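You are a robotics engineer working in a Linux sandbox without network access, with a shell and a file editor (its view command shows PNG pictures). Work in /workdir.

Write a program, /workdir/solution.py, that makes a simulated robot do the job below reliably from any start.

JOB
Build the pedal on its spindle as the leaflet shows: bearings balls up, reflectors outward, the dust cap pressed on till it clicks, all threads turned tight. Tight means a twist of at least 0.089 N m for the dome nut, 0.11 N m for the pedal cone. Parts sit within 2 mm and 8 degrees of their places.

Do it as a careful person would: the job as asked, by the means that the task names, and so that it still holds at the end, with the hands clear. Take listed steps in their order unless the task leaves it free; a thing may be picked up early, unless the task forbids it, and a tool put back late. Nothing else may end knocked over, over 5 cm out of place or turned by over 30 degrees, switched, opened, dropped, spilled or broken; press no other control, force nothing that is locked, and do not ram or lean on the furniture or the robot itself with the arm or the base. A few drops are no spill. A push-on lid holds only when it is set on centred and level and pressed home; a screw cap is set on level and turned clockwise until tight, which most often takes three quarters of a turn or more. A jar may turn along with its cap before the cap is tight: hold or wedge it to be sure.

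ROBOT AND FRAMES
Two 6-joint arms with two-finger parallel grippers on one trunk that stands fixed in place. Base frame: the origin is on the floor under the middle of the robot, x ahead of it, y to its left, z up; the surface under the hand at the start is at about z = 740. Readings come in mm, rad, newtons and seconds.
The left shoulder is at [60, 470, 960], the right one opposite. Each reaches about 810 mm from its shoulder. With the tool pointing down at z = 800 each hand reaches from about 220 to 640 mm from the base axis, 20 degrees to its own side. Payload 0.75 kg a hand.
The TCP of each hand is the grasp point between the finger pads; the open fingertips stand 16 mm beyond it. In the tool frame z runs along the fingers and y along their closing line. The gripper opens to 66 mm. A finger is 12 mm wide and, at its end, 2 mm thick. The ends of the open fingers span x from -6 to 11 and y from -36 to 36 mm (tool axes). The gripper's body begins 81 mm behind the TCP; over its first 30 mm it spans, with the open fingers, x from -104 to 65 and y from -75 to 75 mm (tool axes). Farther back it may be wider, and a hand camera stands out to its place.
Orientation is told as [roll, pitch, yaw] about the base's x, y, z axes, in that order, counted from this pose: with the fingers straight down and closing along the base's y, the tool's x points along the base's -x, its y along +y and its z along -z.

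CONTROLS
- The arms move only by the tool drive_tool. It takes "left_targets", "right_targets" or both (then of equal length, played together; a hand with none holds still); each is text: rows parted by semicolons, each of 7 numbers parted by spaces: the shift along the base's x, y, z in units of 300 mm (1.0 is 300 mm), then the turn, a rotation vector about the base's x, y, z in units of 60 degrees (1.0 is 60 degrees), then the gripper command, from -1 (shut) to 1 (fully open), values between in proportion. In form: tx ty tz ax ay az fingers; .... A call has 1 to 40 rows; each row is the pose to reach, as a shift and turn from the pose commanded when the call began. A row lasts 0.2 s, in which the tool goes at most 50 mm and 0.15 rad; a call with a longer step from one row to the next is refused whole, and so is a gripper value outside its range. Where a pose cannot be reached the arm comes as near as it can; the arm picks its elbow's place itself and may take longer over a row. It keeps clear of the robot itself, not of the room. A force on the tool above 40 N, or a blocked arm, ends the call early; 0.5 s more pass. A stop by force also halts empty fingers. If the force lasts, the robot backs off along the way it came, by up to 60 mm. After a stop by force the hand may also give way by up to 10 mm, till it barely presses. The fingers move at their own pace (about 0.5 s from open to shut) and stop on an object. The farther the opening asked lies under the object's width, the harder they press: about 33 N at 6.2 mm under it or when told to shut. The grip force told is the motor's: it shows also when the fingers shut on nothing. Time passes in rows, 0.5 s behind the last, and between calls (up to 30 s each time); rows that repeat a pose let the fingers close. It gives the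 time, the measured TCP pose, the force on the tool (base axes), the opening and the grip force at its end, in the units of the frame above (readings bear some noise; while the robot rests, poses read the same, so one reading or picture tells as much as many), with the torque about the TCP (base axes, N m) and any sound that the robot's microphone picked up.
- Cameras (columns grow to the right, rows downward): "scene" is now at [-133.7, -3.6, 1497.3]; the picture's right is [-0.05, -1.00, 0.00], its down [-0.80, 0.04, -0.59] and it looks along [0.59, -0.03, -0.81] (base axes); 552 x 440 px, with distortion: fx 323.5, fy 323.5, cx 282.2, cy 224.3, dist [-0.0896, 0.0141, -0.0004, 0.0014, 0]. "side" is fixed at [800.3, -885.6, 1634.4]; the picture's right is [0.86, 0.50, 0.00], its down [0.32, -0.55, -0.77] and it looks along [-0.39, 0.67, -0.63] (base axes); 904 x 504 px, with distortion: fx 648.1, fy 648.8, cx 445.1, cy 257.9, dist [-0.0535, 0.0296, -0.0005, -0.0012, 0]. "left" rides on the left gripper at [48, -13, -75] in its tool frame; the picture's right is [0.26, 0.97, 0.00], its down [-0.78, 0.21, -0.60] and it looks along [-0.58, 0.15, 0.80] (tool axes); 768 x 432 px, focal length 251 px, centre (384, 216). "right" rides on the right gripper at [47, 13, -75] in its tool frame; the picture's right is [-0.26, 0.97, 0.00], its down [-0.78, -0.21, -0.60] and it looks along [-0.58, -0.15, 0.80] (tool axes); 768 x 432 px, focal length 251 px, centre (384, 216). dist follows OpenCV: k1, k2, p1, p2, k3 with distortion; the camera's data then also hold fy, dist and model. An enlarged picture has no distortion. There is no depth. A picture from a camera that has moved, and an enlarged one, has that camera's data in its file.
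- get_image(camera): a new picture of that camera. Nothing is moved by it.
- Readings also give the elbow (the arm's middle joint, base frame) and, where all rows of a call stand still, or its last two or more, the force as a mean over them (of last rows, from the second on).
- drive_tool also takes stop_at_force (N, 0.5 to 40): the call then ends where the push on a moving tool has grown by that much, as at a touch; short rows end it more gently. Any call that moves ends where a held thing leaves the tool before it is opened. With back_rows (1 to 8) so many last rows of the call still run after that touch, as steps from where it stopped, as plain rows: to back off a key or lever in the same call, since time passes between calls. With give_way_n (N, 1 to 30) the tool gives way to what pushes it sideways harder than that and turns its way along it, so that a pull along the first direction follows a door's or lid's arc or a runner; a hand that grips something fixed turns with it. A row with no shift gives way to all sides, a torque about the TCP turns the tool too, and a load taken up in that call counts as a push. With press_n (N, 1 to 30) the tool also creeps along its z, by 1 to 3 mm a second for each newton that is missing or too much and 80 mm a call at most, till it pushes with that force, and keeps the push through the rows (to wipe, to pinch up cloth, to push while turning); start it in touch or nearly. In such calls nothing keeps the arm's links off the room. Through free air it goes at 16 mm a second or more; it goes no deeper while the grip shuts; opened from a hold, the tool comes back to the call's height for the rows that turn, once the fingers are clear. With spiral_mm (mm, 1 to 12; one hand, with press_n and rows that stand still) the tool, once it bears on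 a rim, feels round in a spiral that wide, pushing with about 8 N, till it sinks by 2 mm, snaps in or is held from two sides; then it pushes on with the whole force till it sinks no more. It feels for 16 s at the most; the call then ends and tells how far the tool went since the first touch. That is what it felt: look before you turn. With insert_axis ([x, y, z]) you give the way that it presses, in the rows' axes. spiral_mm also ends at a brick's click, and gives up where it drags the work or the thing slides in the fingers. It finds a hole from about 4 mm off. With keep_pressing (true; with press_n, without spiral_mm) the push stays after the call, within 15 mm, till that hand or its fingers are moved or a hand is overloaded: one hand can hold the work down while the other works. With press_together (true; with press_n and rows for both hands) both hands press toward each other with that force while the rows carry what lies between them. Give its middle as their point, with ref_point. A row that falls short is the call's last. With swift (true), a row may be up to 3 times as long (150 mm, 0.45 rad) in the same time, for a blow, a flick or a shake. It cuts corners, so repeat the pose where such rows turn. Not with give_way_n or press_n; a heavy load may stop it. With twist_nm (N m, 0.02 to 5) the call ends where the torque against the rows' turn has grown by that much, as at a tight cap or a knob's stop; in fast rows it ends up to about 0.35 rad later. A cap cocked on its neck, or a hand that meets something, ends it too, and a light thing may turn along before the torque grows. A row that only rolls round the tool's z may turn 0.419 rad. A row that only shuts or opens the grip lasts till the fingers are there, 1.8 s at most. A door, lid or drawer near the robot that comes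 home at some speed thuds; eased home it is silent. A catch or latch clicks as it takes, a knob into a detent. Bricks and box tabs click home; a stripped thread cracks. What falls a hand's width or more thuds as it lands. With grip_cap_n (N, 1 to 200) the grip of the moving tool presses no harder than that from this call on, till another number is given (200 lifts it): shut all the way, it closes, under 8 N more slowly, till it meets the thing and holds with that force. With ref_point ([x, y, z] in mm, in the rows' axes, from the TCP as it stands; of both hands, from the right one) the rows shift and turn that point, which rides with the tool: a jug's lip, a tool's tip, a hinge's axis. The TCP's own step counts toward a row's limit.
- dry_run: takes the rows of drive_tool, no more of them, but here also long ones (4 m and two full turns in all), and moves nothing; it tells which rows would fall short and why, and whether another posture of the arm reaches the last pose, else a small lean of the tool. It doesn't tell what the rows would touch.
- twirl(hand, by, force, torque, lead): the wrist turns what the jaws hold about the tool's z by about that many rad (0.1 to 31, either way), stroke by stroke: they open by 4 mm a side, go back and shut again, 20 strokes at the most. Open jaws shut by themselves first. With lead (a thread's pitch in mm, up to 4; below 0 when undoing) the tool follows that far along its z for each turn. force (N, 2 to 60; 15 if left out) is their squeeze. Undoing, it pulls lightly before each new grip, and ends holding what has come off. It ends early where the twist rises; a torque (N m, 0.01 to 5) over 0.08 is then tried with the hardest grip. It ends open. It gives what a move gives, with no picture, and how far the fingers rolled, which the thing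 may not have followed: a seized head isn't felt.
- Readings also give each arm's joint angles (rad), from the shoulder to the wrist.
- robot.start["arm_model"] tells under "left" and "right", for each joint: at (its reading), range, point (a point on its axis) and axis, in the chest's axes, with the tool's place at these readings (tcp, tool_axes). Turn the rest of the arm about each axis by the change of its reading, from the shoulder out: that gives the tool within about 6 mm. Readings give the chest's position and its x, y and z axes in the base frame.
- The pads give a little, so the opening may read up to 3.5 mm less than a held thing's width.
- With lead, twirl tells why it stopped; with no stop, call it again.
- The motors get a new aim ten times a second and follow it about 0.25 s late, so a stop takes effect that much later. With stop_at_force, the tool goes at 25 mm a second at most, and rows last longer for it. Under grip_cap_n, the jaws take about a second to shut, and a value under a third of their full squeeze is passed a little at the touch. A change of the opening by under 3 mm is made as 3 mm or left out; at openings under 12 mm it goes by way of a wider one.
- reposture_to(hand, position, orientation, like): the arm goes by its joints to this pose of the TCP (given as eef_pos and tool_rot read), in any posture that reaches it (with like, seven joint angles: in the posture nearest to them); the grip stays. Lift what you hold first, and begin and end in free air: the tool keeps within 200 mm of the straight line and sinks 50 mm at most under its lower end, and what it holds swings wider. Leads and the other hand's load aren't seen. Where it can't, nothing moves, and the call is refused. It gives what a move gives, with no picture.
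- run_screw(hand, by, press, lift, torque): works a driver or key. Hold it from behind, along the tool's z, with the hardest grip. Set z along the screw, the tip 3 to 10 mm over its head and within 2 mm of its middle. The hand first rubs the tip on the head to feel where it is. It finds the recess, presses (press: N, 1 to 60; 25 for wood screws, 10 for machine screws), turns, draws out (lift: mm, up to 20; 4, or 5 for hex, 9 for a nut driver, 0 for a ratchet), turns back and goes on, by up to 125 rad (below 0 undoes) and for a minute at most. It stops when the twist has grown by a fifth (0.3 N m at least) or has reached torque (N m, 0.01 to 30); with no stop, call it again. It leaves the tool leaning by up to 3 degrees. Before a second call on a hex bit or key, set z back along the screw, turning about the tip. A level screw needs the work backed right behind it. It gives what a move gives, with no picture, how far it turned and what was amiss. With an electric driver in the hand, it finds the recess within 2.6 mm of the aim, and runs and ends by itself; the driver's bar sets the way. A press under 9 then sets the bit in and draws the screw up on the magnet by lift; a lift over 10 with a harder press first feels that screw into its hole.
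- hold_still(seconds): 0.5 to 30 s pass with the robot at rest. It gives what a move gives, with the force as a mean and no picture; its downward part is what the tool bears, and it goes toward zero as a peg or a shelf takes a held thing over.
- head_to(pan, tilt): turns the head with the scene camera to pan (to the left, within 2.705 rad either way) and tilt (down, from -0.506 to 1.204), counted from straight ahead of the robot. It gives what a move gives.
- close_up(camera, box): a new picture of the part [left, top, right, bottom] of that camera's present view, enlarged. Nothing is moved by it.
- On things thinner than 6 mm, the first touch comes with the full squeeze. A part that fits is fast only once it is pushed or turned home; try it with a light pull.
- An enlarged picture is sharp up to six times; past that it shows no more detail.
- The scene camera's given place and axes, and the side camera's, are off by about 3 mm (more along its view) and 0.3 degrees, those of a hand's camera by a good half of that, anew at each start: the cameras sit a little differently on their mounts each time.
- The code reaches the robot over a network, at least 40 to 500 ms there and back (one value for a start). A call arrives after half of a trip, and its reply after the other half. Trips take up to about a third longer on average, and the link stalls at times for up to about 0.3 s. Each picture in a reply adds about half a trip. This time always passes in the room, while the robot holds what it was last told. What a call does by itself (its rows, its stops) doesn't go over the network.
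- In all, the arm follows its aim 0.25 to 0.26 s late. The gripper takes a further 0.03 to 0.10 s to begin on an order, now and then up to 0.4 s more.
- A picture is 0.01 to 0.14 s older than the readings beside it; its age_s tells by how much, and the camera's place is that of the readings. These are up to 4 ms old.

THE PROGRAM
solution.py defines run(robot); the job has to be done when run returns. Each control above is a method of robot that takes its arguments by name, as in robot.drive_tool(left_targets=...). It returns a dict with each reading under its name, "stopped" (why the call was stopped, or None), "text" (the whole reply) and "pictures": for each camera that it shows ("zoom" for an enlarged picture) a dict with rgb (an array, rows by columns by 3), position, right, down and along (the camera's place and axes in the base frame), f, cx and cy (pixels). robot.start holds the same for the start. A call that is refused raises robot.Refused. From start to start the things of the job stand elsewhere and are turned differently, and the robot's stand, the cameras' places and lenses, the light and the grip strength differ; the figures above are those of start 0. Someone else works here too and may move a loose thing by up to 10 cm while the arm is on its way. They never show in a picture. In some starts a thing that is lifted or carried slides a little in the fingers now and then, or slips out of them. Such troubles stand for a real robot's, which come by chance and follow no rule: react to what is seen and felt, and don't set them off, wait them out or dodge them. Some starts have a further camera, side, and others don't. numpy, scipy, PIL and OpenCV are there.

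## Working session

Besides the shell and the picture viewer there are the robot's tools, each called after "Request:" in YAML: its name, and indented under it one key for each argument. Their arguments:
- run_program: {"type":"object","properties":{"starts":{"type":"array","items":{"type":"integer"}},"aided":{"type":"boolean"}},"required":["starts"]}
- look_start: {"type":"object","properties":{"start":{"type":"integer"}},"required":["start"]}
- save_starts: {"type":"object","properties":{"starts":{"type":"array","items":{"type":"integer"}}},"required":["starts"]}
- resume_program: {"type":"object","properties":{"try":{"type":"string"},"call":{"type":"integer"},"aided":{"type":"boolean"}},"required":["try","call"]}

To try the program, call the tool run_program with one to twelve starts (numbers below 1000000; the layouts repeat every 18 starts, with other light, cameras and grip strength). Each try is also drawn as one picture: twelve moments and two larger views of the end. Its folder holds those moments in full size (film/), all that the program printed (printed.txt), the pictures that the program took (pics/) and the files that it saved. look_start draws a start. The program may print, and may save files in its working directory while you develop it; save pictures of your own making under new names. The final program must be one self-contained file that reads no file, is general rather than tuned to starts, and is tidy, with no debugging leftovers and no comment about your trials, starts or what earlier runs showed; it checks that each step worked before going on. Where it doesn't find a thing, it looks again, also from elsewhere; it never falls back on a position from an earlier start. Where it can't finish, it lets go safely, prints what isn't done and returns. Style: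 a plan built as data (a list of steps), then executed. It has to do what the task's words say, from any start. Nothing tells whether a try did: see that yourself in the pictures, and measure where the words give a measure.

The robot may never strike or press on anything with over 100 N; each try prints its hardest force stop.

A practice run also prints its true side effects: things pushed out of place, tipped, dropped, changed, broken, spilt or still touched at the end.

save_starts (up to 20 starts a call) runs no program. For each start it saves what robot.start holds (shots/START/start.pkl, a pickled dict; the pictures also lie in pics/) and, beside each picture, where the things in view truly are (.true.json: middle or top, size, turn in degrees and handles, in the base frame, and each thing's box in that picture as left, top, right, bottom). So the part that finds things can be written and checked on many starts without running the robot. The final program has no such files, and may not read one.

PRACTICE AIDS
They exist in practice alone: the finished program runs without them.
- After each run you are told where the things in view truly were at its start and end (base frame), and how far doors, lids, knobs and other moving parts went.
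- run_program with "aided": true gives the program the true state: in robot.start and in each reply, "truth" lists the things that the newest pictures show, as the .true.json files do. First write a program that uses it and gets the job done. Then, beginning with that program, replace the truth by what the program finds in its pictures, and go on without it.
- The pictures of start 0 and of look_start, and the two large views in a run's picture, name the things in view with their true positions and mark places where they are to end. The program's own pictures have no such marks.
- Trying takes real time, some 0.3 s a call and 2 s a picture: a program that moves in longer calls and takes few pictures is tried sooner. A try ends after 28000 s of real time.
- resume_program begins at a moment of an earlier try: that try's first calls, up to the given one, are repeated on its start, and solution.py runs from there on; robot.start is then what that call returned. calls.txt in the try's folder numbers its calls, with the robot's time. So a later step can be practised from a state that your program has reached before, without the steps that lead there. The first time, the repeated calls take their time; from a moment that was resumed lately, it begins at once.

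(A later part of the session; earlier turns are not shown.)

```bash
cd /workdir && cat src/20_shape.py src/25_models.py
```

```text
# ---------------------------------------------------------------- shapes

class Shape:
    """A rigid thing as edge samples, round outlines, coloured face samples and convex solids."""

    def __init__(self, step):
        self.step = step
        self.edges = np.zeros((0, 14))      # point, tangent, two face normals, rounding, weight
        self.rods = np.zeros((0, 6))        # point on an upright axis, radius, slope, weight
        self.balls = []
        self.faces = np.zeros((0, 7))       # point, normal, material
        self.solids = []                    # half spaces n . p <= d
        self.corners = np.zeros((0, 3))

    def _count(self, length, least=2):
        return max(least, int(length / self.step + 0.37))

    def _add_edges(self, points, tangents, first, second, rounding, weight):
        if weight > 0:
            columns = [np.broadcast_to(np.asarray(c, float), points.shape) for c in (points, tangents, first, second)]
            extra = np.broadcast_to([rounding, weight], (len(points), 2))
            self.edges = np.vstack([self.edges, np.hstack(columns + [extra])])

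    def line(self, start, end, first=UP, second=UP, rounding=0.0, weight=1.0):
        start, end = np.array(start, float), np.array(end, float)
        length = max(norm(end - start), 1e-6)
        count = self._count(length)
        margin = min(0.3, (rounding + 0.4) / length)
        shares = margin + (1 - 2 * margin) * (np.arange(count) + 0.5) / count
        self._add_edges(start + np.outer(shares, end - start), unit(end - start), first, second, rounding, weight)
        return self

    def circle(self, x, y, z, radius, slopes=(90, 90), weight=1.0, arc=(0, 360), rounding=0.0):
        """A level circle between two faces whose normals rise by the slopes (degrees) from outward."""
        span = (arc[1] - arc[0]) * DEG
        count = self._count(span * radius, int(3 * span))
        angles = arc[0] * DEG + span * (np.arange(count) + 0.5) / count
        out = np.c_[np.cos(angles), np.sin(angles), np.zeros(count)]
        normals = [out * np.cos(s * DEG) + UP * np.sin(s * DEG) for s in slopes]
        self._add_edges([x, y, z] + radius * out, np.cross(UP, out), *normals, rounding, weight)
        return self

    def rod(self, x, y, low, high, radius, weight=1.0, top_radius=None):
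        count = self._count(high - low)
        shares = (np.arange(count) + 0.5) / count
        growth = 0 if top_radius is None else top_radius - radius
        rows = [[x, y, low + s * (high - low), radius + s * growth, growth / (high - low), weight] for s in shares]
        self.rods = np.vstack([self.rods, rows])
        return self

    def ball(self, x, y, z, radius, above):
        self.balls.append((np.array([x, y, z], float), radius, above))
        return self

    def patch(self, points, normal, material):
        points = np.array(points, float).reshape(-1, 3)
        rows = np.c_[points, np.broadcast_to(normal, points.shape), np.full(len(points), material)]
        self.faces = np.vstack([self.faces, rows])
        return self

    def ring_patch(self, x, y, z, radius, material, slope=90, count=12):
        out = np.array([heading(a) for a in np.arange(count) * 2 * np.pi / count])
        return self.patch([x, y, z] + radius * out, out * np.cos(slope * DEG) + UP * np.sin(slope * DEG), material)

    def coat(self, material, count=50):
        """Colours the hull of what the shape holds so far."""
        hull, random = ConvexHull(self.corners), np.random.default_rng(0)
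        triangles = self.corners[hull.simplices]
        areas = norm(np.cross(triangles[:, 1] - triangles[:, 0], triangles[:, 2] - triangles[:, 0]), axis=1)
        chosen = np.searchsorted(np.cumsum(areas), (np.arange(count) + 0.5) / count * areas.sum())
        points = np.einsum("ni,nij->nj", random.dirichlet([1.5] * 3, count), triangles[chosen])
        return self.patch(points, hull.equations[chosen, :3], material)

    def solid(self, outline, low, high):
        """An upright convex prism; the outline runs counter-clockwise."""
        outline = np.array(outline, float)
        sides = unit(np.roll(outline, -1, 0) - outline)
        normals = np.c_[sides[:, 1], -sides[:, 0]]
        planes = np.c_[normals, np.zeros(len(sides)), np.sum(normals * outline, 1)]
        self.solids.append(np.vstack([planes, [0, 0, 1, high], [0, 0, -1, -low]]))
        self.corners = np.vstack([self.corners] + [np.c_[outline, np.full(len(outline), z)] for z in (low, high)])
        return self

    def hull(self, points):
        self.solids.append(np.unique(ConvexHull(points).equations.round(6), axis=0) * [1, 1, 1, -1])
        self.corners = np.vstack([self.corners, points])
        return self

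    def drum(self, x, y, low, high, radius):
        return self.solid(polygon(x, y, radius, 12), low, high)

    def prism(self, outline, low, high, rounding=0.0, weights=(1.0, 1.0, 1.0), solid=True):
        """An upright prism with its bottom, side and top edges."""
        outline = np.array(outline, float)
        following = np.roll(outline, -1, 0)
        sides = unit(following - outline)
        normals = np.c_[sides[:, 1], -sides[:, 0], np.zeros(len(sides))]
        for a, b, normal, before in zip(outline, following, normals, np.roll(normals, 1, 0)):
            self.line([*a, low], [*b, low], normal, -UP, rounding, weights[0])
            self.line([*a, low], [*a, high], normal, before, rounding, weights[1])
            self.line([*a, high], [*b, high], normal, UP, rounding, weights[2])
        return self.solid(outline, low, high) if solid else self

    def lathe(self, x, y, profile, weights):
        """A turned body; the profile lists (radius, z) up its outside, and each corner has a weight."""
        steps = np.diff(np.array(profile, float), axis=0)
        slopes = [-90] + list(np.degrees(np.arctan2(-steps[:, 0], steps[:, 1]))) + [90]
        for (radius, z), below, above, weight in zip(profile, slopes, slopes[1:], weights):
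            self.circle(x, y, z, radius, (below, above), weight)
        for (r0, z0), (r1, z1) in zip(profile, profile[1:]):
            if z1 - z0 > 1.3:
                self.rod(x, y, z0, z1, r0, top_radius=r1)
            if z1 > z0:
                self.drum(x, y, z0, z1, min(r0, r1))
        return self

    def outline(self, eye):
        """Points, tangents and weights of the edges that face an eye (in the shape's axes)."""
        e = self.edges
        points, tangents, first, second = e[:, 0:3], e[:, 3:6], e[:, 6:9], e[:, 9:12]
        rays = unit(eye - points)
        facing = [np.sum(rays * n, 1) > 0.02 for n in (first, second)]
        contour = facing[0] != facing[1]
        across = unit(np.cross(tangents, rays))
        across *= np.sign(np.sum(across * (first + second), 1))[:, None]
        points = points + e[:, 12:13] * (across - first - second)
        weights = e[:, 13] * np.where(contour | (facing[0] & (e[:, 12] == 0)), 1.0, 0.0)
        found = [(points, tangents, weights)]
        if len(self.rods):
            centres, radii, slopes = self.rods[:, :3], self.rods[:, 3], self.rods[:, 4]
            rays = eye - centres
            cosine = (radii + slopes * rays[:, 2]) / np.maximum(norm(rays[:, :2], axis=1), 1e-6)
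            for side in (1, -1):
                angles = np.arctan2(rays[:, 1], rays[:, 0]) + side * np.arccos(np.clip(cosine, -1, 1))
                out = np.c_[np.cos(angles), np.sin(angles), np.zeros(len(angles))]
                found.append((centres + radii[:, None] * out, unit(UP + slopes[:, None] * out),
                              self.rods[:, 5] * (abs(cosine) < 0.9)))
        for centre, radius, above in self.balls:
            ray, share = unit(eye - centre), radius / norm(eye - centre)
            u = unit(np.cross(ray, [0.3, 0.9, 0.01]))
            angles = np.arange(24)[:, None] * np.pi / 12
            out = np.cos(angles) * u + np.sin(angles) * np.cross(ray, u)
            points = centre + radius * (share * ray + np.sqrt(1 - share ** 2) * out)
            found.append((points, np.cross(ray, out), 1.0 * (points[:, 2] > above)))
        return [np.concatenate(column) for column in zip(*found)]

    def hides(self, points, eye, skin=0.45):
        """Which points lie behind this shape from the eye (all in the shape's axes)."""
        hidden = np.zeros(len(points), bool)
        (middle, radius), (planes, firsts) = self.bounds, self.planes
        rays = eye - points
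        share = np.clip(np.sum((middle - points) * rays, 1) / np.sum(rays * rays, 1), 0, 1)
        near = np.flatnonzero(norm(points + share[:, None] * rays - middle, axis=1) < radius)
        if len(near):
            room = planes[:, 3:] - skin - planes[:, :3] @ points[near].T
            rate = planes[:, :3] @ rays[near].T
            crossing = room / np.where(abs(rate) < 1e-9, 1e-9, rate)
            enter = np.maximum.reduceat(np.where(rate <= -1e-9, crossing, 0), firsts)
            leave = np.minimum.reduceat(np.where(rate > -1e-9, crossing, 1), firsts)
            hidden[near] = np.any(np.maximum(enter, 0) < np.minimum(leave, 1), axis=0)
        return hidden

    @cached_property
    def cloud(self):
        """Points all over the shape."""
        rings = [self.rods[:, :3] + self.rods[:, 3:4] * heading(angle) for angle in np.arange(6) * np.pi / 3]
        points = np.vstack([self.corners, self.edges[:, :3], *rings])
        return points[np.unique(np.round(points / 2.5), axis=0, return_index=True)[1]]

    @cached_property
    def bounds(self):
        """The middle and radius of a ball that holds the shape."""
        middle = (self.corners.min(0) + self.corners.max(0)) / 2
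        return middle, norm(self.corners - middle, axis=1).max()

    @cached_property
    def planes(self):
        """The half spaces of all solids, and where each solid's begin."""
        return np.vstack(self.solids), np.cumsum([0] + [len(solid) for solid in self.solids[:-1]])

    def gap(self, points):
        """About how far each point (in the shape's axes) lies outside the shape."""
        planes, firsts = self.planes
        return np.maximum.reduceat(planes[:, :3] @ points.T - planes[:, 3:], firsts).min(0)


def polygon(x, y, radius, count, phase=0.0):
    return [[x, y] + radius * heading(phase + 2 * np.pi * k / count)[:2] for k in range(count)]


def rectangle(x, y, length, width):
    return [(x + i * length / 2, y + j * width / 2) for i, j in ((-1, -1), (1, -1), (1, 1), (-1, 1))]


@dataclass(eq=False)
class Body:
    """A shape at a pose. A body with a spread, the covariance of its pose, is free in a fit."""
    shape: Shape
    pose: np.ndarray
    spread: np.ndarray = None
    name: str = ""
    support: float = 0.0

    def moved(self, frame=None, spread=None):
        return Body(self.shape, self.pose if frame is None else frame, spread, self.name, self.support)

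    def hides(self, points, eye):
        back = inverse(self.pose)
        return self.shape.hides(carry(back, points), carry(back, eye))

    def gap(self, points):
        return self.shape.gap(carry(inverse(self.pose), points))

    @property
    def cloud(self):
        return carry(self.pose, self.shape.cloud)

    @property
    def corners(self):
        return carry(self.pose, self.shape.corners)

    @property
    def middle(self):
        return carry(self.pose, self.shape.bounds[0])

    def surroundings(self, margin):
        return np.vstack([self.corners + way for way in around((0, 0, 0), margin)])

    @property
    def place(self):
        return self.pose[:3, 3]


# ---------------------------------------------------------------- the kit

WOOD, RED, GREEN, BLUE, BRASS, AMBER, PALE, BLACK, STEEL = range(9)
# Log brightness, red over green and green over blue against the table's wood; then how far each strays.
MATERIALS = np.array([
    [0.00, 0.00, 0.00, 0.30, 0.05, 0.05], [-0.38, 0.45, -0.15, 0.35, 0.10, 0.08],
    [-0.40, -0.30, -0.14, 0.35, 0.08, 0.07], [-0.26, -0.59, -0.70, 0.40, 0.20, 0.20],
    [-0.50, 0.24, 0.35, 0.45, 0.16, 0.25], [-0.55, 0.41, 0.75, 0.40, 0.13, 0.25],
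    [0.00, -0.09, -0.19, 0.45, 0.08, 0.06], [-1.25, -0.07, -0.20, 0.55, 0.12, 0.10],
    [-0.35, -0.03, -0.15, 0.50, 0.11, 0.07]], np.float32)
TABLE = 740.0
MAT = np.array([249.6, 189.6, 9.0])
STUD_OFFSET = 32.0


def mat_shape(pegs, stands):
    """A mat with its pegs (x, y, radius, height) and stands (x, y, length, width, height), about the middle of its top."""
    shape = Shape(7.0).prism(rectangle(0, 0, *MAT[:2]), -MAT[2], 0, 1.0, (0.3, 0, 1)).coat(RED, 120)
    for x, y, radius, height in pegs:
        shape.lathe(x, y, [(radius, 0), (radius, height - 0.8), (radius - 0.8, height)], (0.15, 0.2, 0))
    for *outline, height in stands:
        shape.prism(rectangle(*outline), 0, height, 0, (0.3, 0, 0.5))
    return shape


def small_mat_shape():
    pegs = [(-92, -3, 2.5, 5), (-42, -3, 2.5, 5), (80, -3, 3.6, 5.5), (-60, 57, 11, 3.7)]
    shape = mat_shape(pegs, [(45, 55, 10, 19, 12), (93, 55, 10, 19, 12)])
    for x, y, radius in ((-92, -62, 8), (-35, -62, 8), (20, -3, 8), (25, -62, 5), (80, -62, 5)):
        shape.drum(x, y, 0, 8, radius).drum(x, y, 8, 11, radius / 2)
    return shape.ring_patch(-92, -62, 11.3, 9, BLUE, count=30)


def large_mat_shape():
    pegs = [(28, -45, 2.6, 15.5), (92, -45, 2.6, 15.5), (40, 55, 4.5, 15.5)]
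    shape = mat_shape(pegs, [(-62, 55, 80, 25.5, 10)]).solid(rectangle(-66, -45, 80, 25.5), 0, 10)
    return shape.ring_patch(-86, -45, 13, 6, PALE).ring_patch(-46, -45, 13, 6, PALE)


def platform_shape():
    """The front of the robot's own platform."""
    return Shape(12.0).prism(rectangle(83, 0, 200, 1300), 780, 834)


def leaflet_shape(width=408.0, length=303.0, lean=30.0):
    """A board that leans back toward +x from the middle of its foot."""
    corners = np.array([(0, y, z + length / 2) for y, z in rectangle(0, 0, width, length)]) @ ry(lean * DEG).T
    shape, front = Shape(10.0).hull(np.vstack([corners, corners * (1, 1.07, 1) + (4, 0, 0)])), ry(lean * DEG) @ (-1, 0, 0)
    for a, b in zip(corners, np.roll(corners, 1, 0)):
        shape.line(a, b, front, front)
    return shape.coat(PALE, 200)


def jig_shape(length=130.0, width=96.0, height=21.8, label=(-39.0, 62.5, 11.3), cradle=(32.0, 12.0, 40.2), bed=42.0, lip=(3.6, 46.7),
              collar=(10.6, 33.7), shaft=(4.95, 115.0), tip=(4.0, 2.95, 129.0)):
    shape = Shape(4.0).prism(rectangle(0, 0, length, width), 0, height, 1.5, (0.2, 0.5, 1)).coat(GREEN, 100)
    shape.prism(rectangle(0, *label), height, height, 0, (0, 0, 1), solid=False)
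    shape.patch([(x, label[0], height) for x in (-28, -25, -22, 22, 25, 28)], UP, PALE)
    for x in (-cradle[0], cradle[0]):
        shape.prism(rectangle(x, 0, *cradle[1:]), height, bed, 0.8, (0.3, 0.7, 1))
        for side in (-1, 1):
            shape.prism(rectangle(x, side * (cradle[2] - lip[0]) / 2, cradle[1], lip[0]), bed - 1, lip[1], 0.8, (0, 0.3, 0.7))
    shape.lathe(0, 0, [(collar[0], collar[1] - 2), collar], (0, 1.5))
    return shape.lathe(0, 0, [(shaft[0], collar[1]), shaft, (tip[0], shaft[1] + 1), (tip[0], tip[2] - 1), tip[1:]], (0.5, 0, 0, 0.5, 1))


def seal_shape(radius=12.0, hole=5.3, height=3.0, bevel=0.4):
    shape = Shape(2.0).lathe(0, 0, [(radius - bevel, 0), (radius, bevel), (radius, height - bevel), (radius - bevel, height)], (0, 1, 1, 0.3))
    return shape.circle(0, 0, height - bevel + 0.3, hole).ring_patch(0, 0, height, 9, BLUE)


def bearing_shape(radius=10.43, hole=5.2, cage=3.65):
    shape = Shape(2.0).lathe(0, 0, [(radius, 0), (radius, cage)], (0.7, 1))
    return shape.circle(0, 0, cage, hole, weight=1.5).ring_patch(0, 0, cage / 2, radius, BRASS, 0).ring_patch(0, 0, cage, radius - 0.5, BRASS)


def washer_shape(radius=7.96, hole=3.39, height=1.6):
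    return Shape(1.5).lathe(0, 0, [(radius, 0), (radius, height)], (0.1, 1)).circle(0, 0, height, hole).ring_patch(0, 0, height, 5.7, PALE)


def nut_shape(corner=7.55, hexagon=7.95, dome=6.22, centre=7.7):
    shape = Shape(1.5).prism(polygon(0, 0, corner, 6, np.pi / 6), 0, hexagon, 0, (0.7, 0.5, 1)).ring_patch(0, 0, centre + 0.77 * dome, 0.64 * dome, BRASS, 50)
    shape.ring_patch(0, 0, hexagon / 2, 0.87 * corner, BRASS, 0, 6)
    return shape.ball(0, 0, centre, dome, hexagon).drum(0, 0, hexagon, centre + 0.5 * dome, 0.87 * dome).drum(0, 0, hexagon, centre + 0.85 * dome, 0.55 * dome)


def cone_shape(radius=10.7, face=10.25, hole=4.28, height=9.2, bevel=0.67):
    shape = Shape(1.8).lathe(0, 0, [(face, 0), (radius, bevel), (radius, height - bevel), (face, height)], (0.6, 1, 1, 0.6))
    shape.circle(0, 0, height, hole, weight=2).circle(0, 0, 0, hole, (-90, -90), 2)
    return shape.ring_patch(0, 0, height, 7.2, STEEL).ring_patch(0, 0, 0, 7.2, STEEL, -90).ring_patch(0, 0, height / 2, radius, STEEL, 0, 24)


def cap_shape(radius=14.74, face=12.76, side=17.0, height=19.0):
    shape = Shape(2.0).lathe(0, 0, [(radius, 0), (radius, side), (face, height)], (0.7, 1, 0.7))
    return shape.ring_patch(0, 0, height, 9, BLACK).ring_patch(0, 0, side / 2, radius, BLACK, 0)


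def barrel_shape(radius=8.94, hole=5.4, height=66.0, bevel=0.45, mouth=0.8):
    shape = Shape(2.0).lathe(0, 0, [(radius, 0), (radius, height - bevel), (radius - bevel, height)], (0.7, 2, 0))
    shape.solids.pop()
    return shape.circle(0, 0, height - mouth, hole, weight=2).ring_patch(0, 0, height, 7.3, PALE)


def block_shape(back=-11.0, front=13.9, width=24.0, height=66.0, hole=3.34, slot=(7.07, 12.0, 14.1), mouth=9.6):
    """Its origin is under the hole, and its slot faces +x."""
    w, (floor, lip, s), m = width / 2, slot, mouth / 2
    half = [(back, -w), (front, -w), (front, -m), (lip, -m), (lip, -s / 2), (floor, -s / 2)]
    shape = Shape(2.0).prism(rectangle((back + front) / 2, 0, front - back, width), 0, height, 0, (0.7, 0.4, 0)).coat(BLACK)
    shape.prism(half + [(x, -y) for x, y in half[::-1]], height, height, 0, (0, 0, 1.3), solid=False)
    return shape.circle(0, 0, height, hole, weight=1.5)


def reflector_shape(thickness=3.85, width=12.7, height=60.0):
    return Shape(2.0).prism(rectangle(0, 0, thickness, width), 0, height, 0, (1.5, 0.6, 2)).coat(AMBER)


def strip_shape(straight, radius, thickness, hole):
    """The round-ended strip of both end plates."""
    shape = Shape(2.5)
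    for z, slopes, up in ((0, (-90, 0), -UP), (thickness, (0, 90), UP)):
        for side in (-1, 1):
            shape.line((-straight, side * radius, z), (straight, side * radius, z), (0, side, 0), up, weight=1 if z else 0.3)
            shape.circle(side * straight, 0, z, radius, slopes, 1 if z else 0.3, (-90 * side, -90 * side + 180))
        shape.circle(0, 0, z, hole, (slopes[0] + slopes[1],) * 2, 1.5)
    ends = [[side * straight, 0] + radius * heading(a - side * np.pi / 2)[:2] for side in (1, -1) for a in np.linspace(0, np.pi, 7)]
    return shape.solid(ends, 0, thickness).coat(STEEL)


def studded_plate_shape(straight=31.9, radius=15.7, thickness=3.0, hole=5.26, offset=32.0, stud=2.95, face=2.0, height=80.6, tab=(32.0, 13.7, 14.0, 2.0, 6.5)):
    shape = strip_shape(straight, radius, thickness, hole)
    for side in (-1, 1):
        shape.lathe(side * offset, 0, [(stud, thickness), (stud, height - 0.8), (face, height)], (0.3, 0.5, 0.7))
        for z in (20, 45, 70):
            shape.ring_patch(side * offset, 0, z, stud, STEEL, 0, 8)
        for edge in (-1, 1):
            shape.prism(rectangle(side * tab[0], edge * tab[1], *tab[2:4]), thickness, tab[4], 0, (0, 0, 0.3))
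    return shape


def outer_plate_shape(straight=31.9, radius=15.7, thickness=3.0, hole=5.26, offset=32.0, eye=3.25, cup=(12.6, 11.0, 6.7)):
    shape = strip_shape(straight, radius, thickness, hole)
    for side in (-1, 1):
        shape.circle(side * offset, 0, thickness, eye, weight=1.5)
    return shape.circle(0, 0, cup[2], cup[0], weight=0.4).circle(0, 0, cup[2], cup[1], weight=0.4).circle(0, 0, thickness, cup[0], (0, 0), 0.4)


def finger_shape(side):
    """One finger in the tool's axes, as it stands when the gripper is shut."""
    def spots(*rows):
        return np.array(rows, float) * [1, side, 1]

    end = spots((-1.25, -0.13, 16.6), (8.6, -0.03, 17.05), (8.6, 2.4, 16.0), (-1.25, 2.0, 16.0))
    knee = spots((-22.45, 5.76, -43), (20.55, 5.76, -43), (20.55, 27.8, -43), (-22.45, 27.8, -43))
    root = spots(*itertools.product((-26, 30), (7, 30), (-53, -82)))
    shape = Shape(1.5).hull(np.vstack([end, knee])).hull(np.vstack([knee, root])).line(end[0], end[1], -UP, weight=3)
    for k in (0, 2):
        shape.line(end[k], 0.4 * end[k] + 0.6 * knee[k], -UP)
    return shape


def gripper_shape():
    """The gripper without its fingers, in the tool's axes: rail, housing, camera and wrist."""
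    shape = Shape(10.0)
    for x0, x1, width, low, high in ((-38, 38, 150, -111, -81), (-106, 0, 52, -165, -81), (36, 66, 50, -100, -71), (-30, 30, 74, -230, -111)):
        shape.solid(rectangle((x0 + x1) / 2, 0, x1 - x0, width), low, high)
    return shape


@dataclass(eq=False)
class Grip:
    """A way to hold a part, told in its own axes."""
    point: tuple            # where the pads meet it
    width: float
    slack: float            # how much less deep will do
    period: float = 0.0     # the fingers close along y turned by the phase and any number of periods; 0 is any turn
    phase: float = 0.0
    cost: float = 0.0
    fits: bool = True       # whether the part can go on the pedal when held so


@dataclass(eq=False)
class Kind:
    name: str
    shape: Shape
    grips: list
    period: float = 0.0         # the turn after which it looks the same; 0 if it is round
    sides: tuple = ()           # how it can lie other than upright
    tip: float = 40 * DEG       # from this tilt it falls upright
    reversible: bool = False    # whether both ends are alike
    threaded: bool = False
    drop: float = 8.0           # how far it may slide on to its seat by itself


WHOLE, HALF, QUARTER, SIXTH = 2 * np.pi, np.pi, np.pi / 2, np.pi / 3
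JIG = Kind("jig", jig_shape(), [Grip((0, 0, 30.0), 21.2, 0.0)], HALF)
SEAL = Kind("seal", seal_shape(), [Grip((0, 0, 1.5), 24.0, 3.5)], reversible=True)
BEARING = Kind("bearing", bearing_shape(), [Grip((0, 0, 2.0), 20.9, 3.0)])
STUDDED_PLATE = Kind("studded plate", studded_plate_shape(), [Grip((0, 0, 1.5), 31.4, 3.5, HALF)] + [
    Grip((x, 0, 62.0), 5.9, 3.0, HALF, QUARTER, 1.0, False) for x in (-STUD_OFFSET, STUD_OFFSET)], HALF, (rx(99 * DEG),), 28 * DEG)
BARREL = Kind("barrel", barrel_shape(), [Grip((0, 0, 55.0), 17.9, 3.0)], 0, (rx(QUARTER),), 0, True)
BLOCK = Kind("tread block", block_shape(), [Grip((0, 0, 55.0), 24.0, 3.0, HALF), Grip((1.45, 0, 55.0), 24.9, 3.0, HALF, QUARTER, 1.0, False)],
             WHOLE, tuple(rx(QUARTER) @ rz(k * QUARTER) for k in range(4)), 0)
REFLECTOR = Kind("reflector", reflector_shape(), [Grip((0, 0, 53.0), 12.7, 3.0, HALF)], HALF, (ry(QUARTER),), 0, True, drop=17)
OUTER_PLATE = Kind("outer plate", outer_plate_shape(), [Grip((0, 0, 1.5), 31.4, 3.5, HALF)], HALF)
WASHER = Kind("washer", washer_shape(), [Grip((0, 0, 1.6), 15.9, 3.0)], reversible=True)
NUT = Kind("dome nut", nut_shape(), [Grip((0, 0, 5.8), 13.1, 1.5, SIXTH, QUARTER)], SIXTH, (ry(QUARTER),), 25 * DEG, threaded=True)
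CONE = Kind("cone", cone_shape(), [Grip((0, 0, 6.0), 21.4, 2.0)], 0, (rx(QUARTER),), reversible=True, threaded=True)
CAP = Kind("dust cap", cap_shape(), [Grip((0, 0, 9.0), 29.5, 3.0)])

# What each mat holds, the most striking first, with the places of the posts that some parts are kept on.
KIT = [
    (large_mat_shape(), [(BLOCK, []), (BLOCK, []), (OUTER_PLATE, [(-66, -45, 10)]), (STUDDED_PLATE, []), (BARREL, [])]),
    (small_mat_shape(), [(REFLECTOR, [(45, 55, 0)]), (REFLECTOR, [(93, 55, 0)]), (SEAL, [(-92, -62, 8.3)]),
                         (BEARING, [(-35, -62, 8.3)]), (BEARING, [(20, -3, 8.3)]), (WASHER, [(25, -62, 8.8)]),
                         (WASHER, [(80, -62, 8.8)]), (CAP, []), (NUT, []), (NUT, []), (CONE, [])])]


@dataclass(eq=False)
class Part(Body):
    kind: Kind = None
    perches: list = field(default_factory=list)
    seat: np.ndarray = None     # its pose on the jig, once it is fitted

    def adopt(self, body):
        """Takes over a fitted body's pose; of two like ends, the upper one counts as the top."""
        self.pose, self.spread, self.support = body.pose, body.spread, body.support
        if self.kind.reversible and body.pose[2, 2] < -0.3:
            middle = pose(self.shape.bounds[0])
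            self.pose = body.pose @ middle @ pose(axes=ry(HALF)) @ inverse(middle)
```

```bash
cd /workdir && cat src/30_fit.py src/45_finding.py
```

```text
# ---------------------------------------------------------------- fitting shapes to pictures

class Picture:
    """An undistorted picture with maps of its edges."""

    def __init__(self, data):
        self.rgb, self.f, self.centre = data["rgb"], data["f"], np.array([data["cx"], data["cy"]])
        self.size = np.array(self.rgb.shape[1::-1])
        u, _, vt = np.linalg.svd(np.array([data["right"], data["down"], data["along"]]).T)
        self.told = pose(data["position"], u @ vt)
        self.light = np.log(self.rgb.astype(np.float32) + 20)
        self.tensor = self._tensor(self.light, 1.1)
        self.responses = {}

    @staticmethod
    def _tensor(light, blur):
        smooth = cv2.GaussianBlur(light, (0, 0), blur)
        gx, gy = (cv2.Sobel(smooth, cv2.CV_32F, i, 1 - i, scale=1 / 8) for i in (1, 0))
        return np.dstack([(gx * gx).sum(2), (gx * gy).sum(2), (gy * gy).sum(2)])

    @staticmethod
    def _strength(tensor, nx, ny):
        """The contrast of edges whose normal is near (nx, ny)."""
        across = tensor[..., 0] * nx * nx + 2 * tensor[..., 1] * nx * ny + tensor[..., 2] * ny * ny
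        along = tensor[..., 0] + tensor[..., 2] - across
        return np.sqrt(np.maximum(across - 5 * along, 0))

    @cached_property
    def colours(self):
        """For each material, how well each pixel fits it, from 0 to 1; a rim of zeros is added."""
        features = self.light @ np.float32([[1 / 3, 1, 0], [1 / 3, -1, 1], [1 / 3, 0, -1]]) - np.float32([5.05, 0.15, 0.25])
        wood = features[np.all(abs(features) < (0.7, 0.15, 0.14), axis=2)]
        features -= np.median(np.vstack([wood[::9], np.zeros((500, 3))]), axis=0)
        odds = np.array([np.exp(-0.5 * np.sum(((features - m[:3]) / m[3:]) ** 2, 2)) for m in MATERIALS])
        rivals = odds[WOOD] + odds[RED] + 0.02
        return np.pad([odd / (rivals + odd * (material > RED)) for material, odd in enumerate(odds)], ((0, 0), (1, 1), (1, 1)))

    def lookup(self, maps, layers, pixels, shrink=1):
        """Values at these pixels in maps that have a rim and may be shrunken."""
        spots = np.clip((pixels + 0.5) / shrink + 1, 0, np.array(maps.shape[:0:-1]) - 1).astype(int)
        return maps[layers, spots[..., 1], spots[..., 0]]

    def project(self, points):
        """Pixels of points in the camera's axes."""
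        return self.f * points[..., :2] / np.maximum(points[..., 2:], 1e-3) + self.centre

    def ray(self, pixels):
        pixels = np.asarray(pixels, float)
        return np.concatenate([(pixels - self.centre) / self.f, np.ones(pixels.shape[:-1] + (1,))], -1)

    def shows(self, pixels, margin=3):
        return np.all((pixels > margin) & (pixels < self.size - 1 - margin), axis=-1)

    def crossings(self, pixels, normals, reach, keep=5):
        """Offsets along the normals, and clearness from 0 to 1, of the best edges near each pixel."""
        offsets = np.arange(-reach - 1, reach + 2, dtype=float)
        tangents = normals[:, ::-1] * [1, -1]
        tensor = 0
        for aside in (-2, 0, 2):
            spots = (pixels + aside * tangents)[:, None] + offsets[:, None] * normals[:, None]
            tensor = tensor + cv2.remap(self.tensor, spots.astype(np.float32), None, cv2.INTER_LINEAR) / 3
        profile = self._strength(tensor, normals[:, :1], normals[:, 1:])
        before, here, after = profile[:, :-2], profile[:, 1:-1], profile[:, 2:]
        clear = np.where((here > before) & (here >= after), here ** 2 / (here ** 2 + 0.03 ** 2), 0)
        fine = offsets[1:-1] + np.clip(0.5 * (after - before) / np.maximum(2 * here - before - after, 1e-6), -0.5, 0.5)
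        best = np.argsort(-clear * np.exp(-0.5 * (fine / reach) ** 2), axis=1)[:, :keep]
        return np.take_along_axis(fine, best, 1), np.take_along_axis(clear, best, 1)

    def response(self, shrink):
        """For eight directions, how much an edge near each pixel of a shrunken picture stands out."""
        if shrink not in self.responses:
            small = cv2.resize(self.light, None, fx=1 / shrink, fy=1 / shrink, interpolation=cv2.INTER_AREA)
            tensor, layers = self._tensor(small, 0.8), []
            for angle in np.arange(8) * np.pi / 8:
                strength = self._strength(tensor, float(np.cos(angle)), float(np.sin(angle)))
                clear = strength ** 2 / (strength ** 2 + (0.04 * shrink ** 0.5) ** 2)
                layers.append(cv2.GaussianBlur(clear, (0, 0), 0.8) - 0.5 * cv2.GaussianBlur(clear, (0, 0), 5))
            self.responses[shrink] = np.pad(layers, ((0, 0), (1, 1), (1, 1)))
        return self.responses[shrink]

    def edginess(self, pixels, normals, shrink):
        directions = np.round(np.arctan2(normals[:, 1], normals[:, 0]) * 8 / np.pi).astype(int) % 8
        return self.lookup(self.response(shrink), directions, pixels, shrink)


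@dataclass(eq=False)
class Sight:
    """Pictures taken from one camera pose, with the bodies that ride along and block the view."""
    pictures: list
    pose: np.ndarray
    spread: np.ndarray = None
    riders: list = field(default_factory=list)

    def samples(self, body, picture, others=()):
        """The body's edge samples in plain view: points, pixels, pixel normals and weights."""
        eye = self.pose[:3, 3]
        points, tangents, weights = body.shape.outline(carry(inverse(body.pose), eye))
        points, tangents = carry(body.pose, points), tangents @ body.pose[:3, :3].T
        back = inverse(self.pose)
        local = carry(back, points)
        pixels = picture.project(local)
        chosen = np.flatnonzero((weights > 0) & (local[:, 2] > 12) & picture.shows(pixels))
        chosen = chosen[~self.hidden(points[chosen], [body, *others])]
        along = picture.project(carry(back, points[chosen] + 0.1 * tangents[chosen])) - pixels[chosen]
        weights = weights[chosen] * np.minimum(1, norm(along, axis=1) * 10 * body.shape.step / 4)
        return points[chosen], pixels[chosen], unit(along)[:, ::-1] * [1, -1], weights, chosen

    def faces(self, body, others=()):
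        """The body's coloured samples in plain view, but for steel that mirrors the table: points and materials."""
        faces = body.shape.faces
        points, normals, materials = carry(body.pose, faces[:, :3]), faces[:, 3:6] @ body.pose[:3, :3].T, faces[:, 6].astype(int)
        rays = unit(self.pose[:3, 3] - points)
        facing = np.sum(rays * normals, 1)
        mirrors = (materials == STEEL) & (2 * facing * normals[:, 2] < rays[:, 2])
        chosen = (facing > 0.15) & ~mirrors & ~self.hidden(points, [body, *others])
        return points[chosen], materials[chosen]

    def pixels(self, picture, points):
        return picture.project(carry(inverse(self.pose), points))

    def likeness(self, body, others=(), weights=None):
        """How well the last picture has the body's colours, from 0 to 1; a map may weigh its pixels."""
        picture = self.pictures[-1]
        points, materials = self.faces(body, others)
        pixels = self.pixels(picture, points)
        fits = picture.lookup(picture.colours, materials, pixels) * (1 if weights is None else picture.lookup(weights, 0, pixels))
        return fits.sum() / (picture.shows(pixels, -1).sum() + 0.5)

    def hidden(self, points, bodies):
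        hidden = np.zeros(len(points), bool)
        for body in {id(b): b for b in bodies}.values():
            hidden |= body.hides(points, self.pose[:3, 3])
        local = carry(inverse(self.pose), points)
        for rider in self.riders:
            hidden |= rider.hides(local, np.zeros(3))
        return hidden

    def pixel_rates(self, picture, points):
        """How the pixels of points move as the points move: N x 2 x 3."""
        local = carry(inverse(self.pose), points)
        axes = self.pose[:3, :3].T
        return picture.f / local[:, 2, None, None] * (axes[:2] - (local[:, :2] / local[:, 2:])[:, :, None] * axes[2])

    def on_level(self, picture, pixels, z):
        """Where the pixels' rays meet the height z."""
        rays = picture.ray(pixels) @ self.pose[:3, :3].T
        return self.pose[:3, 3] + rays * ((z - self.pose[2, 3]) / np.minimum(rays[..., 2:], -1e-3))


def doubt(across, up, tilt, yaw):
    """The covariance of a pose that may be off by so many mm and degrees."""
    return np.diag(np.maximum([across, across, up, tilt * DEG, tilt * DEG, yaw * DEG], 1e-4) ** 2)


def doubt_at(covariance, lever):
    """A pose's covariance, told for an origin that lies farther on by the lever."""
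    shift = np.eye(6)
    shift[:3, 3:] = np.cross(lever, np.eye(3))
    return shift @ covariance @ shift.T


def twist_rates(rates, points, origin):
    """Extends rates by a point's shift to rates by a twist about the origin."""
    arms = (points - origin).reshape(len(points), *[1] * (rates.ndim - 2), 3)
    return np.concatenate([rates, np.cross(arms, rates)], -1)


def fit(sights, bodies, others=(), reaches=(12, 6, 3), priors=None, free=None):
    """Refines the sights and bodies that have a spread, and rates each body's support from 0 to 1.

    Returns the covariance of each of them.
    """
    free = free or [item for item in [*sights, *bodies] if item.spread is not None]
    column = {item: 6 * k for k, item in enumerate(free)}
    means = {item: (priors or {}).get(item, item.pose) for item in free}
    stiffness = block_diag(np.zeros((0, 0)), *[np.linalg.inv(item.spread) for item in free])
    everything = [*bodies, *others]
    system = stiffness
    for reach in reaches:
        blocks = []
        for sight, (index, body) in itertools.product(sights, enumerate(bodies)):
            for picture in sight.pictures:
                points, pixels, normals, weights, _ = sight.samples(body, picture, everything)
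                if len(points):
                    slopes = np.einsum("ni,nij->nj", normals, sight.pixel_rates(picture, points))
                    rows = np.zeros((len(points), len(stiffness)))
                    for item, sign in ((body, 1), (sight, -1)):
                        if item in column:
                            rows[:, column[item]:column[item] + 6] = sign * twist_rates(slopes, points, item.pose[:3, 3])
                    blocks.append((rows, weights, np.full(len(points), index), norm(slopes, axis=1), *picture.crossings(pixels, normals, reach)))
        if not blocks:
            for body in bodies:
                body.support = 0.0
            break
        rows, weights, owners, scales, offsets, clear = (np.concatenate(part) for part in zip(*blocks))
        drift = np.concatenate([difference(item.pose, means[item]) for item in free] + [np.zeros(0)])
        step = np.zeros(len(stiffness))
        for width in np.geomspace(reach / 2, max(reach / 5, 1.0), 6):
            odds = clear * np.exp(-0.5 * ((offsets - (rows @ step)[:, None]) / width) ** 2)
            total = odds.sum(1) + 1e-9
            trust = weights * total / (total + 0.25) / (width ** 2 + (0.25 * scales) ** 2)
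            system = rows.T @ (rows * trust[:, None]) + stiffness
            step = np.linalg.solve(system, rows.T @ (trust * (odds * offsets).sum(1) / total) - stiffness @ drift)
        for item, k in column.items():
            item.pose = nudged(item.pose, step[k:k + 6])
        match = (np.sqrt(clear) * np.exp(-0.5 * ((offsets - (rows @ step)[:, None]) / 1.8) ** 2)).max(1)
        for index, body in enumerate(bodies):
            mine = weights * (owners == index)
            body.support = float(mine @ match / (mine.sum() + 2))
    covariance = np.linalg.inv(system)
    return {item: covariance[k:k + 6, k:k + 6] for item, k in column.items()}


def search(sight, bodies, mover, others=(), count=2500, keep=3):
    """Likely poses of the mover, a body or the sight itself, within about twice its spread."""
    random = np.random.default_rng(0)
    origin, layers = mover.pose[:3, 3], []
    for picture in sight.pictures:
        found = [sight.samples(body, picture, [*bodies, *others])[:4] for body in bodies]
        points, pixels, normals, weights = (np.concatenate(part) for part in zip(*found))
        if len(points) > 5:
            some = slice(None, None, 1 + len(points) // 260)
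            rates = twist_rates(sight.pixel_rates(picture, points[some]), points[some], origin)
            layers.append((picture, pixels[some], rates * (-1 if mover is sight else 1), normals[some], weights[some]))
    if not layers:
        return [mover.pose]
    stiffness = np.linalg.inv(mover.spread)
    metric = sum(np.einsum("nij,nik->jk", rates, rates) / len(rates) for _, _, rates, _, _ in layers) / len(layers)
    travel = np.sqrt(np.trace(metric @ mover.spread))

    def rate(twists, shrink):
        total = -0.012 * np.sum(twists @ stiffness * twists, 1)
        for picture, pixels, rates, normals, weights in layers:
            spots = (pixels.ravel() + twists @ rates.reshape(-1, 6).T).reshape(len(twists), -1, 2)
            total = total + picture.edginess(spots, normals, shrink) @ weights / weights.sum() / len(layers)
        return total

    def distinct(twists, scores, number, apart):
        chosen = []
        for k in np.argsort(-scores)[:400]:
            if all((twists[k] - c) @ metric @ (twists[k] - c) > apart ** 2 for c in chosen):
                chosen.append(twists[k])
                if len(chosen) == number:
                    break
        return np.array(chosen)

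    shrink = 4 if travel > 30 else 2
    twists = 1.15 * random.normal(size=(count, 6)) @ np.linalg.cholesky(mover.spread).T
    twists[0] = 0
    for width in (2.5, 1.5, 0.9):
        seeds = distinct(twists, rate(twists, shrink), 12, 2.5 * shrink)
        jitter = np.linalg.cholesky(np.linalg.inv(metric / (0.6 * width * shrink) ** 2 + 4 * stiffness))
        twists = np.vstack([seeds, np.repeat(seeds, count // 30, 0) + random.normal(size=(len(seeds) * (count // 30), 6)) @ jitter.T])
    return [nudged(mover.pose, t) for t in distinct(twists, rate(twists, 2), keep, 2.5 * shrink)]


def settle_on(sight, bodies, mover, others=(), keep=3):
    """Puts the mover at the best of its likely poses, and tells the bodies' support there."""
    start, tried = mover.pose, []
    for candidate in search(sight, bodies, mover, others, keep=keep):
        mover.pose = candidate
        fit([sight], bodies, others, (8, 4, 3), {mover: start}, [mover])
        drift = difference(mover.pose, start)
        supports = [body.support for body in bodies]
        tried.append((np.mean(supports) - 0.003 * drift @ np.linalg.solve(mover.spread, drift), mover.pose, supports))
    _, mover.pose, supports = max(tried, key=lambda outcome: outcome[0])
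    for body, support in zip(bodies, supports):
        body.support = support
    return np.mean(supports)


# ---------------------------------------------------------------- finding things

class Ground:
    """The table with the mats on it."""

    def __init__(self, mats=()):
        self.mats = list(mats)

    def beyond(self, points):
        """The level way from the nearest mat to each point."""
        ways = np.full(np.shape(points), 1e4)
        for mat in self.mats:
            local = carry(inverse(mat.pose), points)
            way = (local - np.clip(local, -MAT / 2, MAT / 2)) * (1, 1, 0) @ mat.pose[:3, :3].T
            ways = np.where((norm(way, axis=-1) < norm(ways, axis=-1))[..., None], way, ways)
        return ways

    def height(self, points, margin=0.0):
        return TABLE + MAT[2] * (norm(self.beyond(points), axis=-1) <= margin)

    def rested(self, shape, axes, spots):
        """Poses of the shape as it lies, turned so, at each spot; over the edge of a mat it leans."""
        corners = shape.corners @ axes.T
        foot = corners[corners[:, 2] < corners[:, 2].min() + 1]
        middle = np.r_[(corners.min(0) + corners.max(0))[:2] / 2, corners[:, 2].min()]
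        ways = self.beyond(spots)
        distances, spans = norm(ways, axis=1), (unit(ways) @ (foot - middle).T).max(1)
        slopes = ((distances > 0) & (distances < spans)) * np.minimum(0.75, MAT[2] / np.maximum(distances + spans, 1))
        turns = Rotation.from_rotvec(np.cross(UP, unit(ways)) * np.arcsin(slopes)[:, None]).as_matrix()
        frames = np.tile(np.eye(4), (len(spots), 1, 1))
        frames[:, :3, :3] = turns @ axes
        frames[:, :3, 3] = np.c_[spots[:, :2], self.height(spots) + spans * slopes] - turns @ middle
        return frames


class Finder:
    """Looks for shapes all over one picture, outside what is known already."""

    def __init__(self, sight, ground, known):
        self.sight, self.picture, self.ground, self.known = sight, sight.pictures[-1], ground, list(known)
        self.open = np.ones((1, *self.picture.colours.shape[1:]), np.float32)
        for body in self.known:
            if body not in ground.mats:
                pixels = np.clip(sight.pixels(self.picture, body.corners), -5000, 5000)
                cv2.fillConvexPoly(self.open[0], cv2.convexHull(np.int32(pixels + 1.5)), 0.2)

    def spots(self, pitch):
        """A grid over what the picture shows of the table within the arms' reach."""
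        grid = np.mgrid[190:700:pitch, -620:620:pitch, TABLE:TABLE + 1].reshape(3, -1).T
        return grid[self.picture.shows(self.sight.pixels(self.picture, grid))]

    def rate(self, shape, frames, pitch):
        """Rough scores for poses that are all turned about alike."""
        sight, picture = self.sight, self.picture
        body = Body(shape, pose(frames[:, :3, 3].mean(0), frames[0, :3, :3]))
        views = (inverse(sight.pose) @ frames @ inverse(body.pose))[:, :3].astype(np.float32)

        def pixels_of(points, chosen):
            return picture.project(np.float32(np.c_[points, np.ones(len(points))]) @ views[chosen].transpose(0, 2, 1))

        points, materials = sight.faces(body)
        pixels = pixels_of(points, slice(None))
        openness = picture.lookup(self.open, 0, pixels)
        scores = (picture.lookup(picture.colours, materials, pixels) * openness).sum(1) / (len(points) + 0.5)
        best = np.argsort(-scores)[:1 + len(frames) // 6]
        points, _, normals, weights, _ = sight.samples(body, picture)
        some = slice(None, None, 1 + len(points) // 120)
        shrink = int(np.clip(0.6 * pitch * picture.f / norm(body.place - sight.pose[:3, 3]), 2, 8))
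        edges = picture.edginess(pixels_of(points[some], best), normals[some], shrink) @ weights[some] / (weights[some].sum() + 1)
        scores[best] = scores[best] + 4 * np.maximum(edges, 0) * (0.3 + scores[best])
        return scores

    def starts(self, shape, rest, period, pitch, keep):
        """The best few distinct poses of the shape in one way of lying."""
        spots, rough, chosen = self.spots(pitch), [], []
        count = int(period * norm(np.ptp(shape.corners @ rest.T, axis=0)[:2]) / 3 / pitch) + 1
        for yaw in np.arange(count if len(spots) else 0) * period / count:
            frames = self.ground.rested(shape, rz(yaw) @ rest, spots)
            scores = self.rate(shape, frames, pitch)
            rough += [(scores[k], frames[k].copy()) for k in np.argsort(-scores)[:60]]
        marks = shape.corners[::1 + len(shape.corners) // 12]
        for _, frame in sorted(rough, key=lambda entry: -entry[0]):
            if len(chosen) < keep and all(norm(carry(frame, marks) - carry(other, marks), axis=1).mean() > 1.7 * pitch for other in chosen):
                chosen.append(frame)
        return chosen

    def find(self, shape, period, sides=(), perches=()):
        """The shape at its likeliest pose: on one of the perches, else upright or on one of its sides."""
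        for body in (self.refine(shape, frame, 1.0) for frame in perches):
            if body.support > 0.36 and self.sight.likeness(body, self.known, self.open) > 0.3:
                return body
        pitch = 2.0 + norm(shape.corners[:, :2], axis=1).max() / 16
        starts = self.starts(shape, np.eye(3), period, pitch, 9) + [frame for side in sides for frame in self.starts(shape, side, WHOLE, pitch, 4)]
        bodies = [self.refine(shape, frame, pitch) for frame in starts]
        if self.ground.mats and max([body.support for body in bodies], default=0) < 0.7:
            bodies += [self.refine(shape, frame, pitch, askew=True) for frame in starts]
        bodies.sort(key=lambda body: -body.support)
        return next((body for body in bodies if not self.clashes(body)), Body(shape, pose()))

    def refine(self, shape, frame, pitch, askew=False):
        swing = pitch / norm(np.ptp(carry(frame, shape.corners), axis=0)[:2]) * 2 / DEG
        body = Body(shape, frame, doubt(pitch, 3, 12, swing) if askew else doubt(pitch, 0.2, 0.2, swing))
        settle_on(self.sight, [body], body, self.known, keep=2)
        body.spread = fit([self.sight], [body], self.known, (3,), {body: frame})[body]
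        body.support *= self.credit(body) * (0.9 if askew else 1)
        return body

    def credit(self, body):
        """Near 1 if the body is in view, has its colours and stands out against the table or a mat."""
        picture, pixels = self.picture, self.sight.pixels(self.picture, body.cloud)
        in_view = np.mean(picture.shows(pixels) & ~self.sight.hidden(body.cloud, self.known))
        ways = np.array(polygon(0, 0, 1, 24))
        rim = pixels[np.argmax(ways @ pixels.T, 1)] + 4 * ways
        rim = np.vstack([rim, (rim + np.roll(rim, 1, 0)) / 2])
        bare = picture.lookup(picture.colours, WOOD, rim) + picture.lookup(picture.colours, RED, rim)
        apart = np.maximum(bare, 0.7 - picture.lookup(self.open, 0, rim)).mean()
        return min(1, 0.3 + in_view) * min(1, 0.35 + apart) * (0.3 + 0.7 * self.sight.likeness(body, self.known, self.open))

    def clashes(self, body):
        core = np.vstack([body.cloud, (body.cloud + body.middle) / 2])
        return any(np.mean(other.gap(core) < -0.3) > 0.12 for other in self.known)

    def foreign(self):
        """Spots that show neither bare table nor a known thing."""
        colours = self.picture.colours
        plain = cv2.medianBlur(np.uint8(colours[WOOD] + colours[RED] + (self.open[0] < 1) > 0.3), 5)
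        spots = self.spots(6)
        return spots[self.picture.lookup(plain[None], 0, self.sight.pixels(self.picture, spots)) == 0]
```

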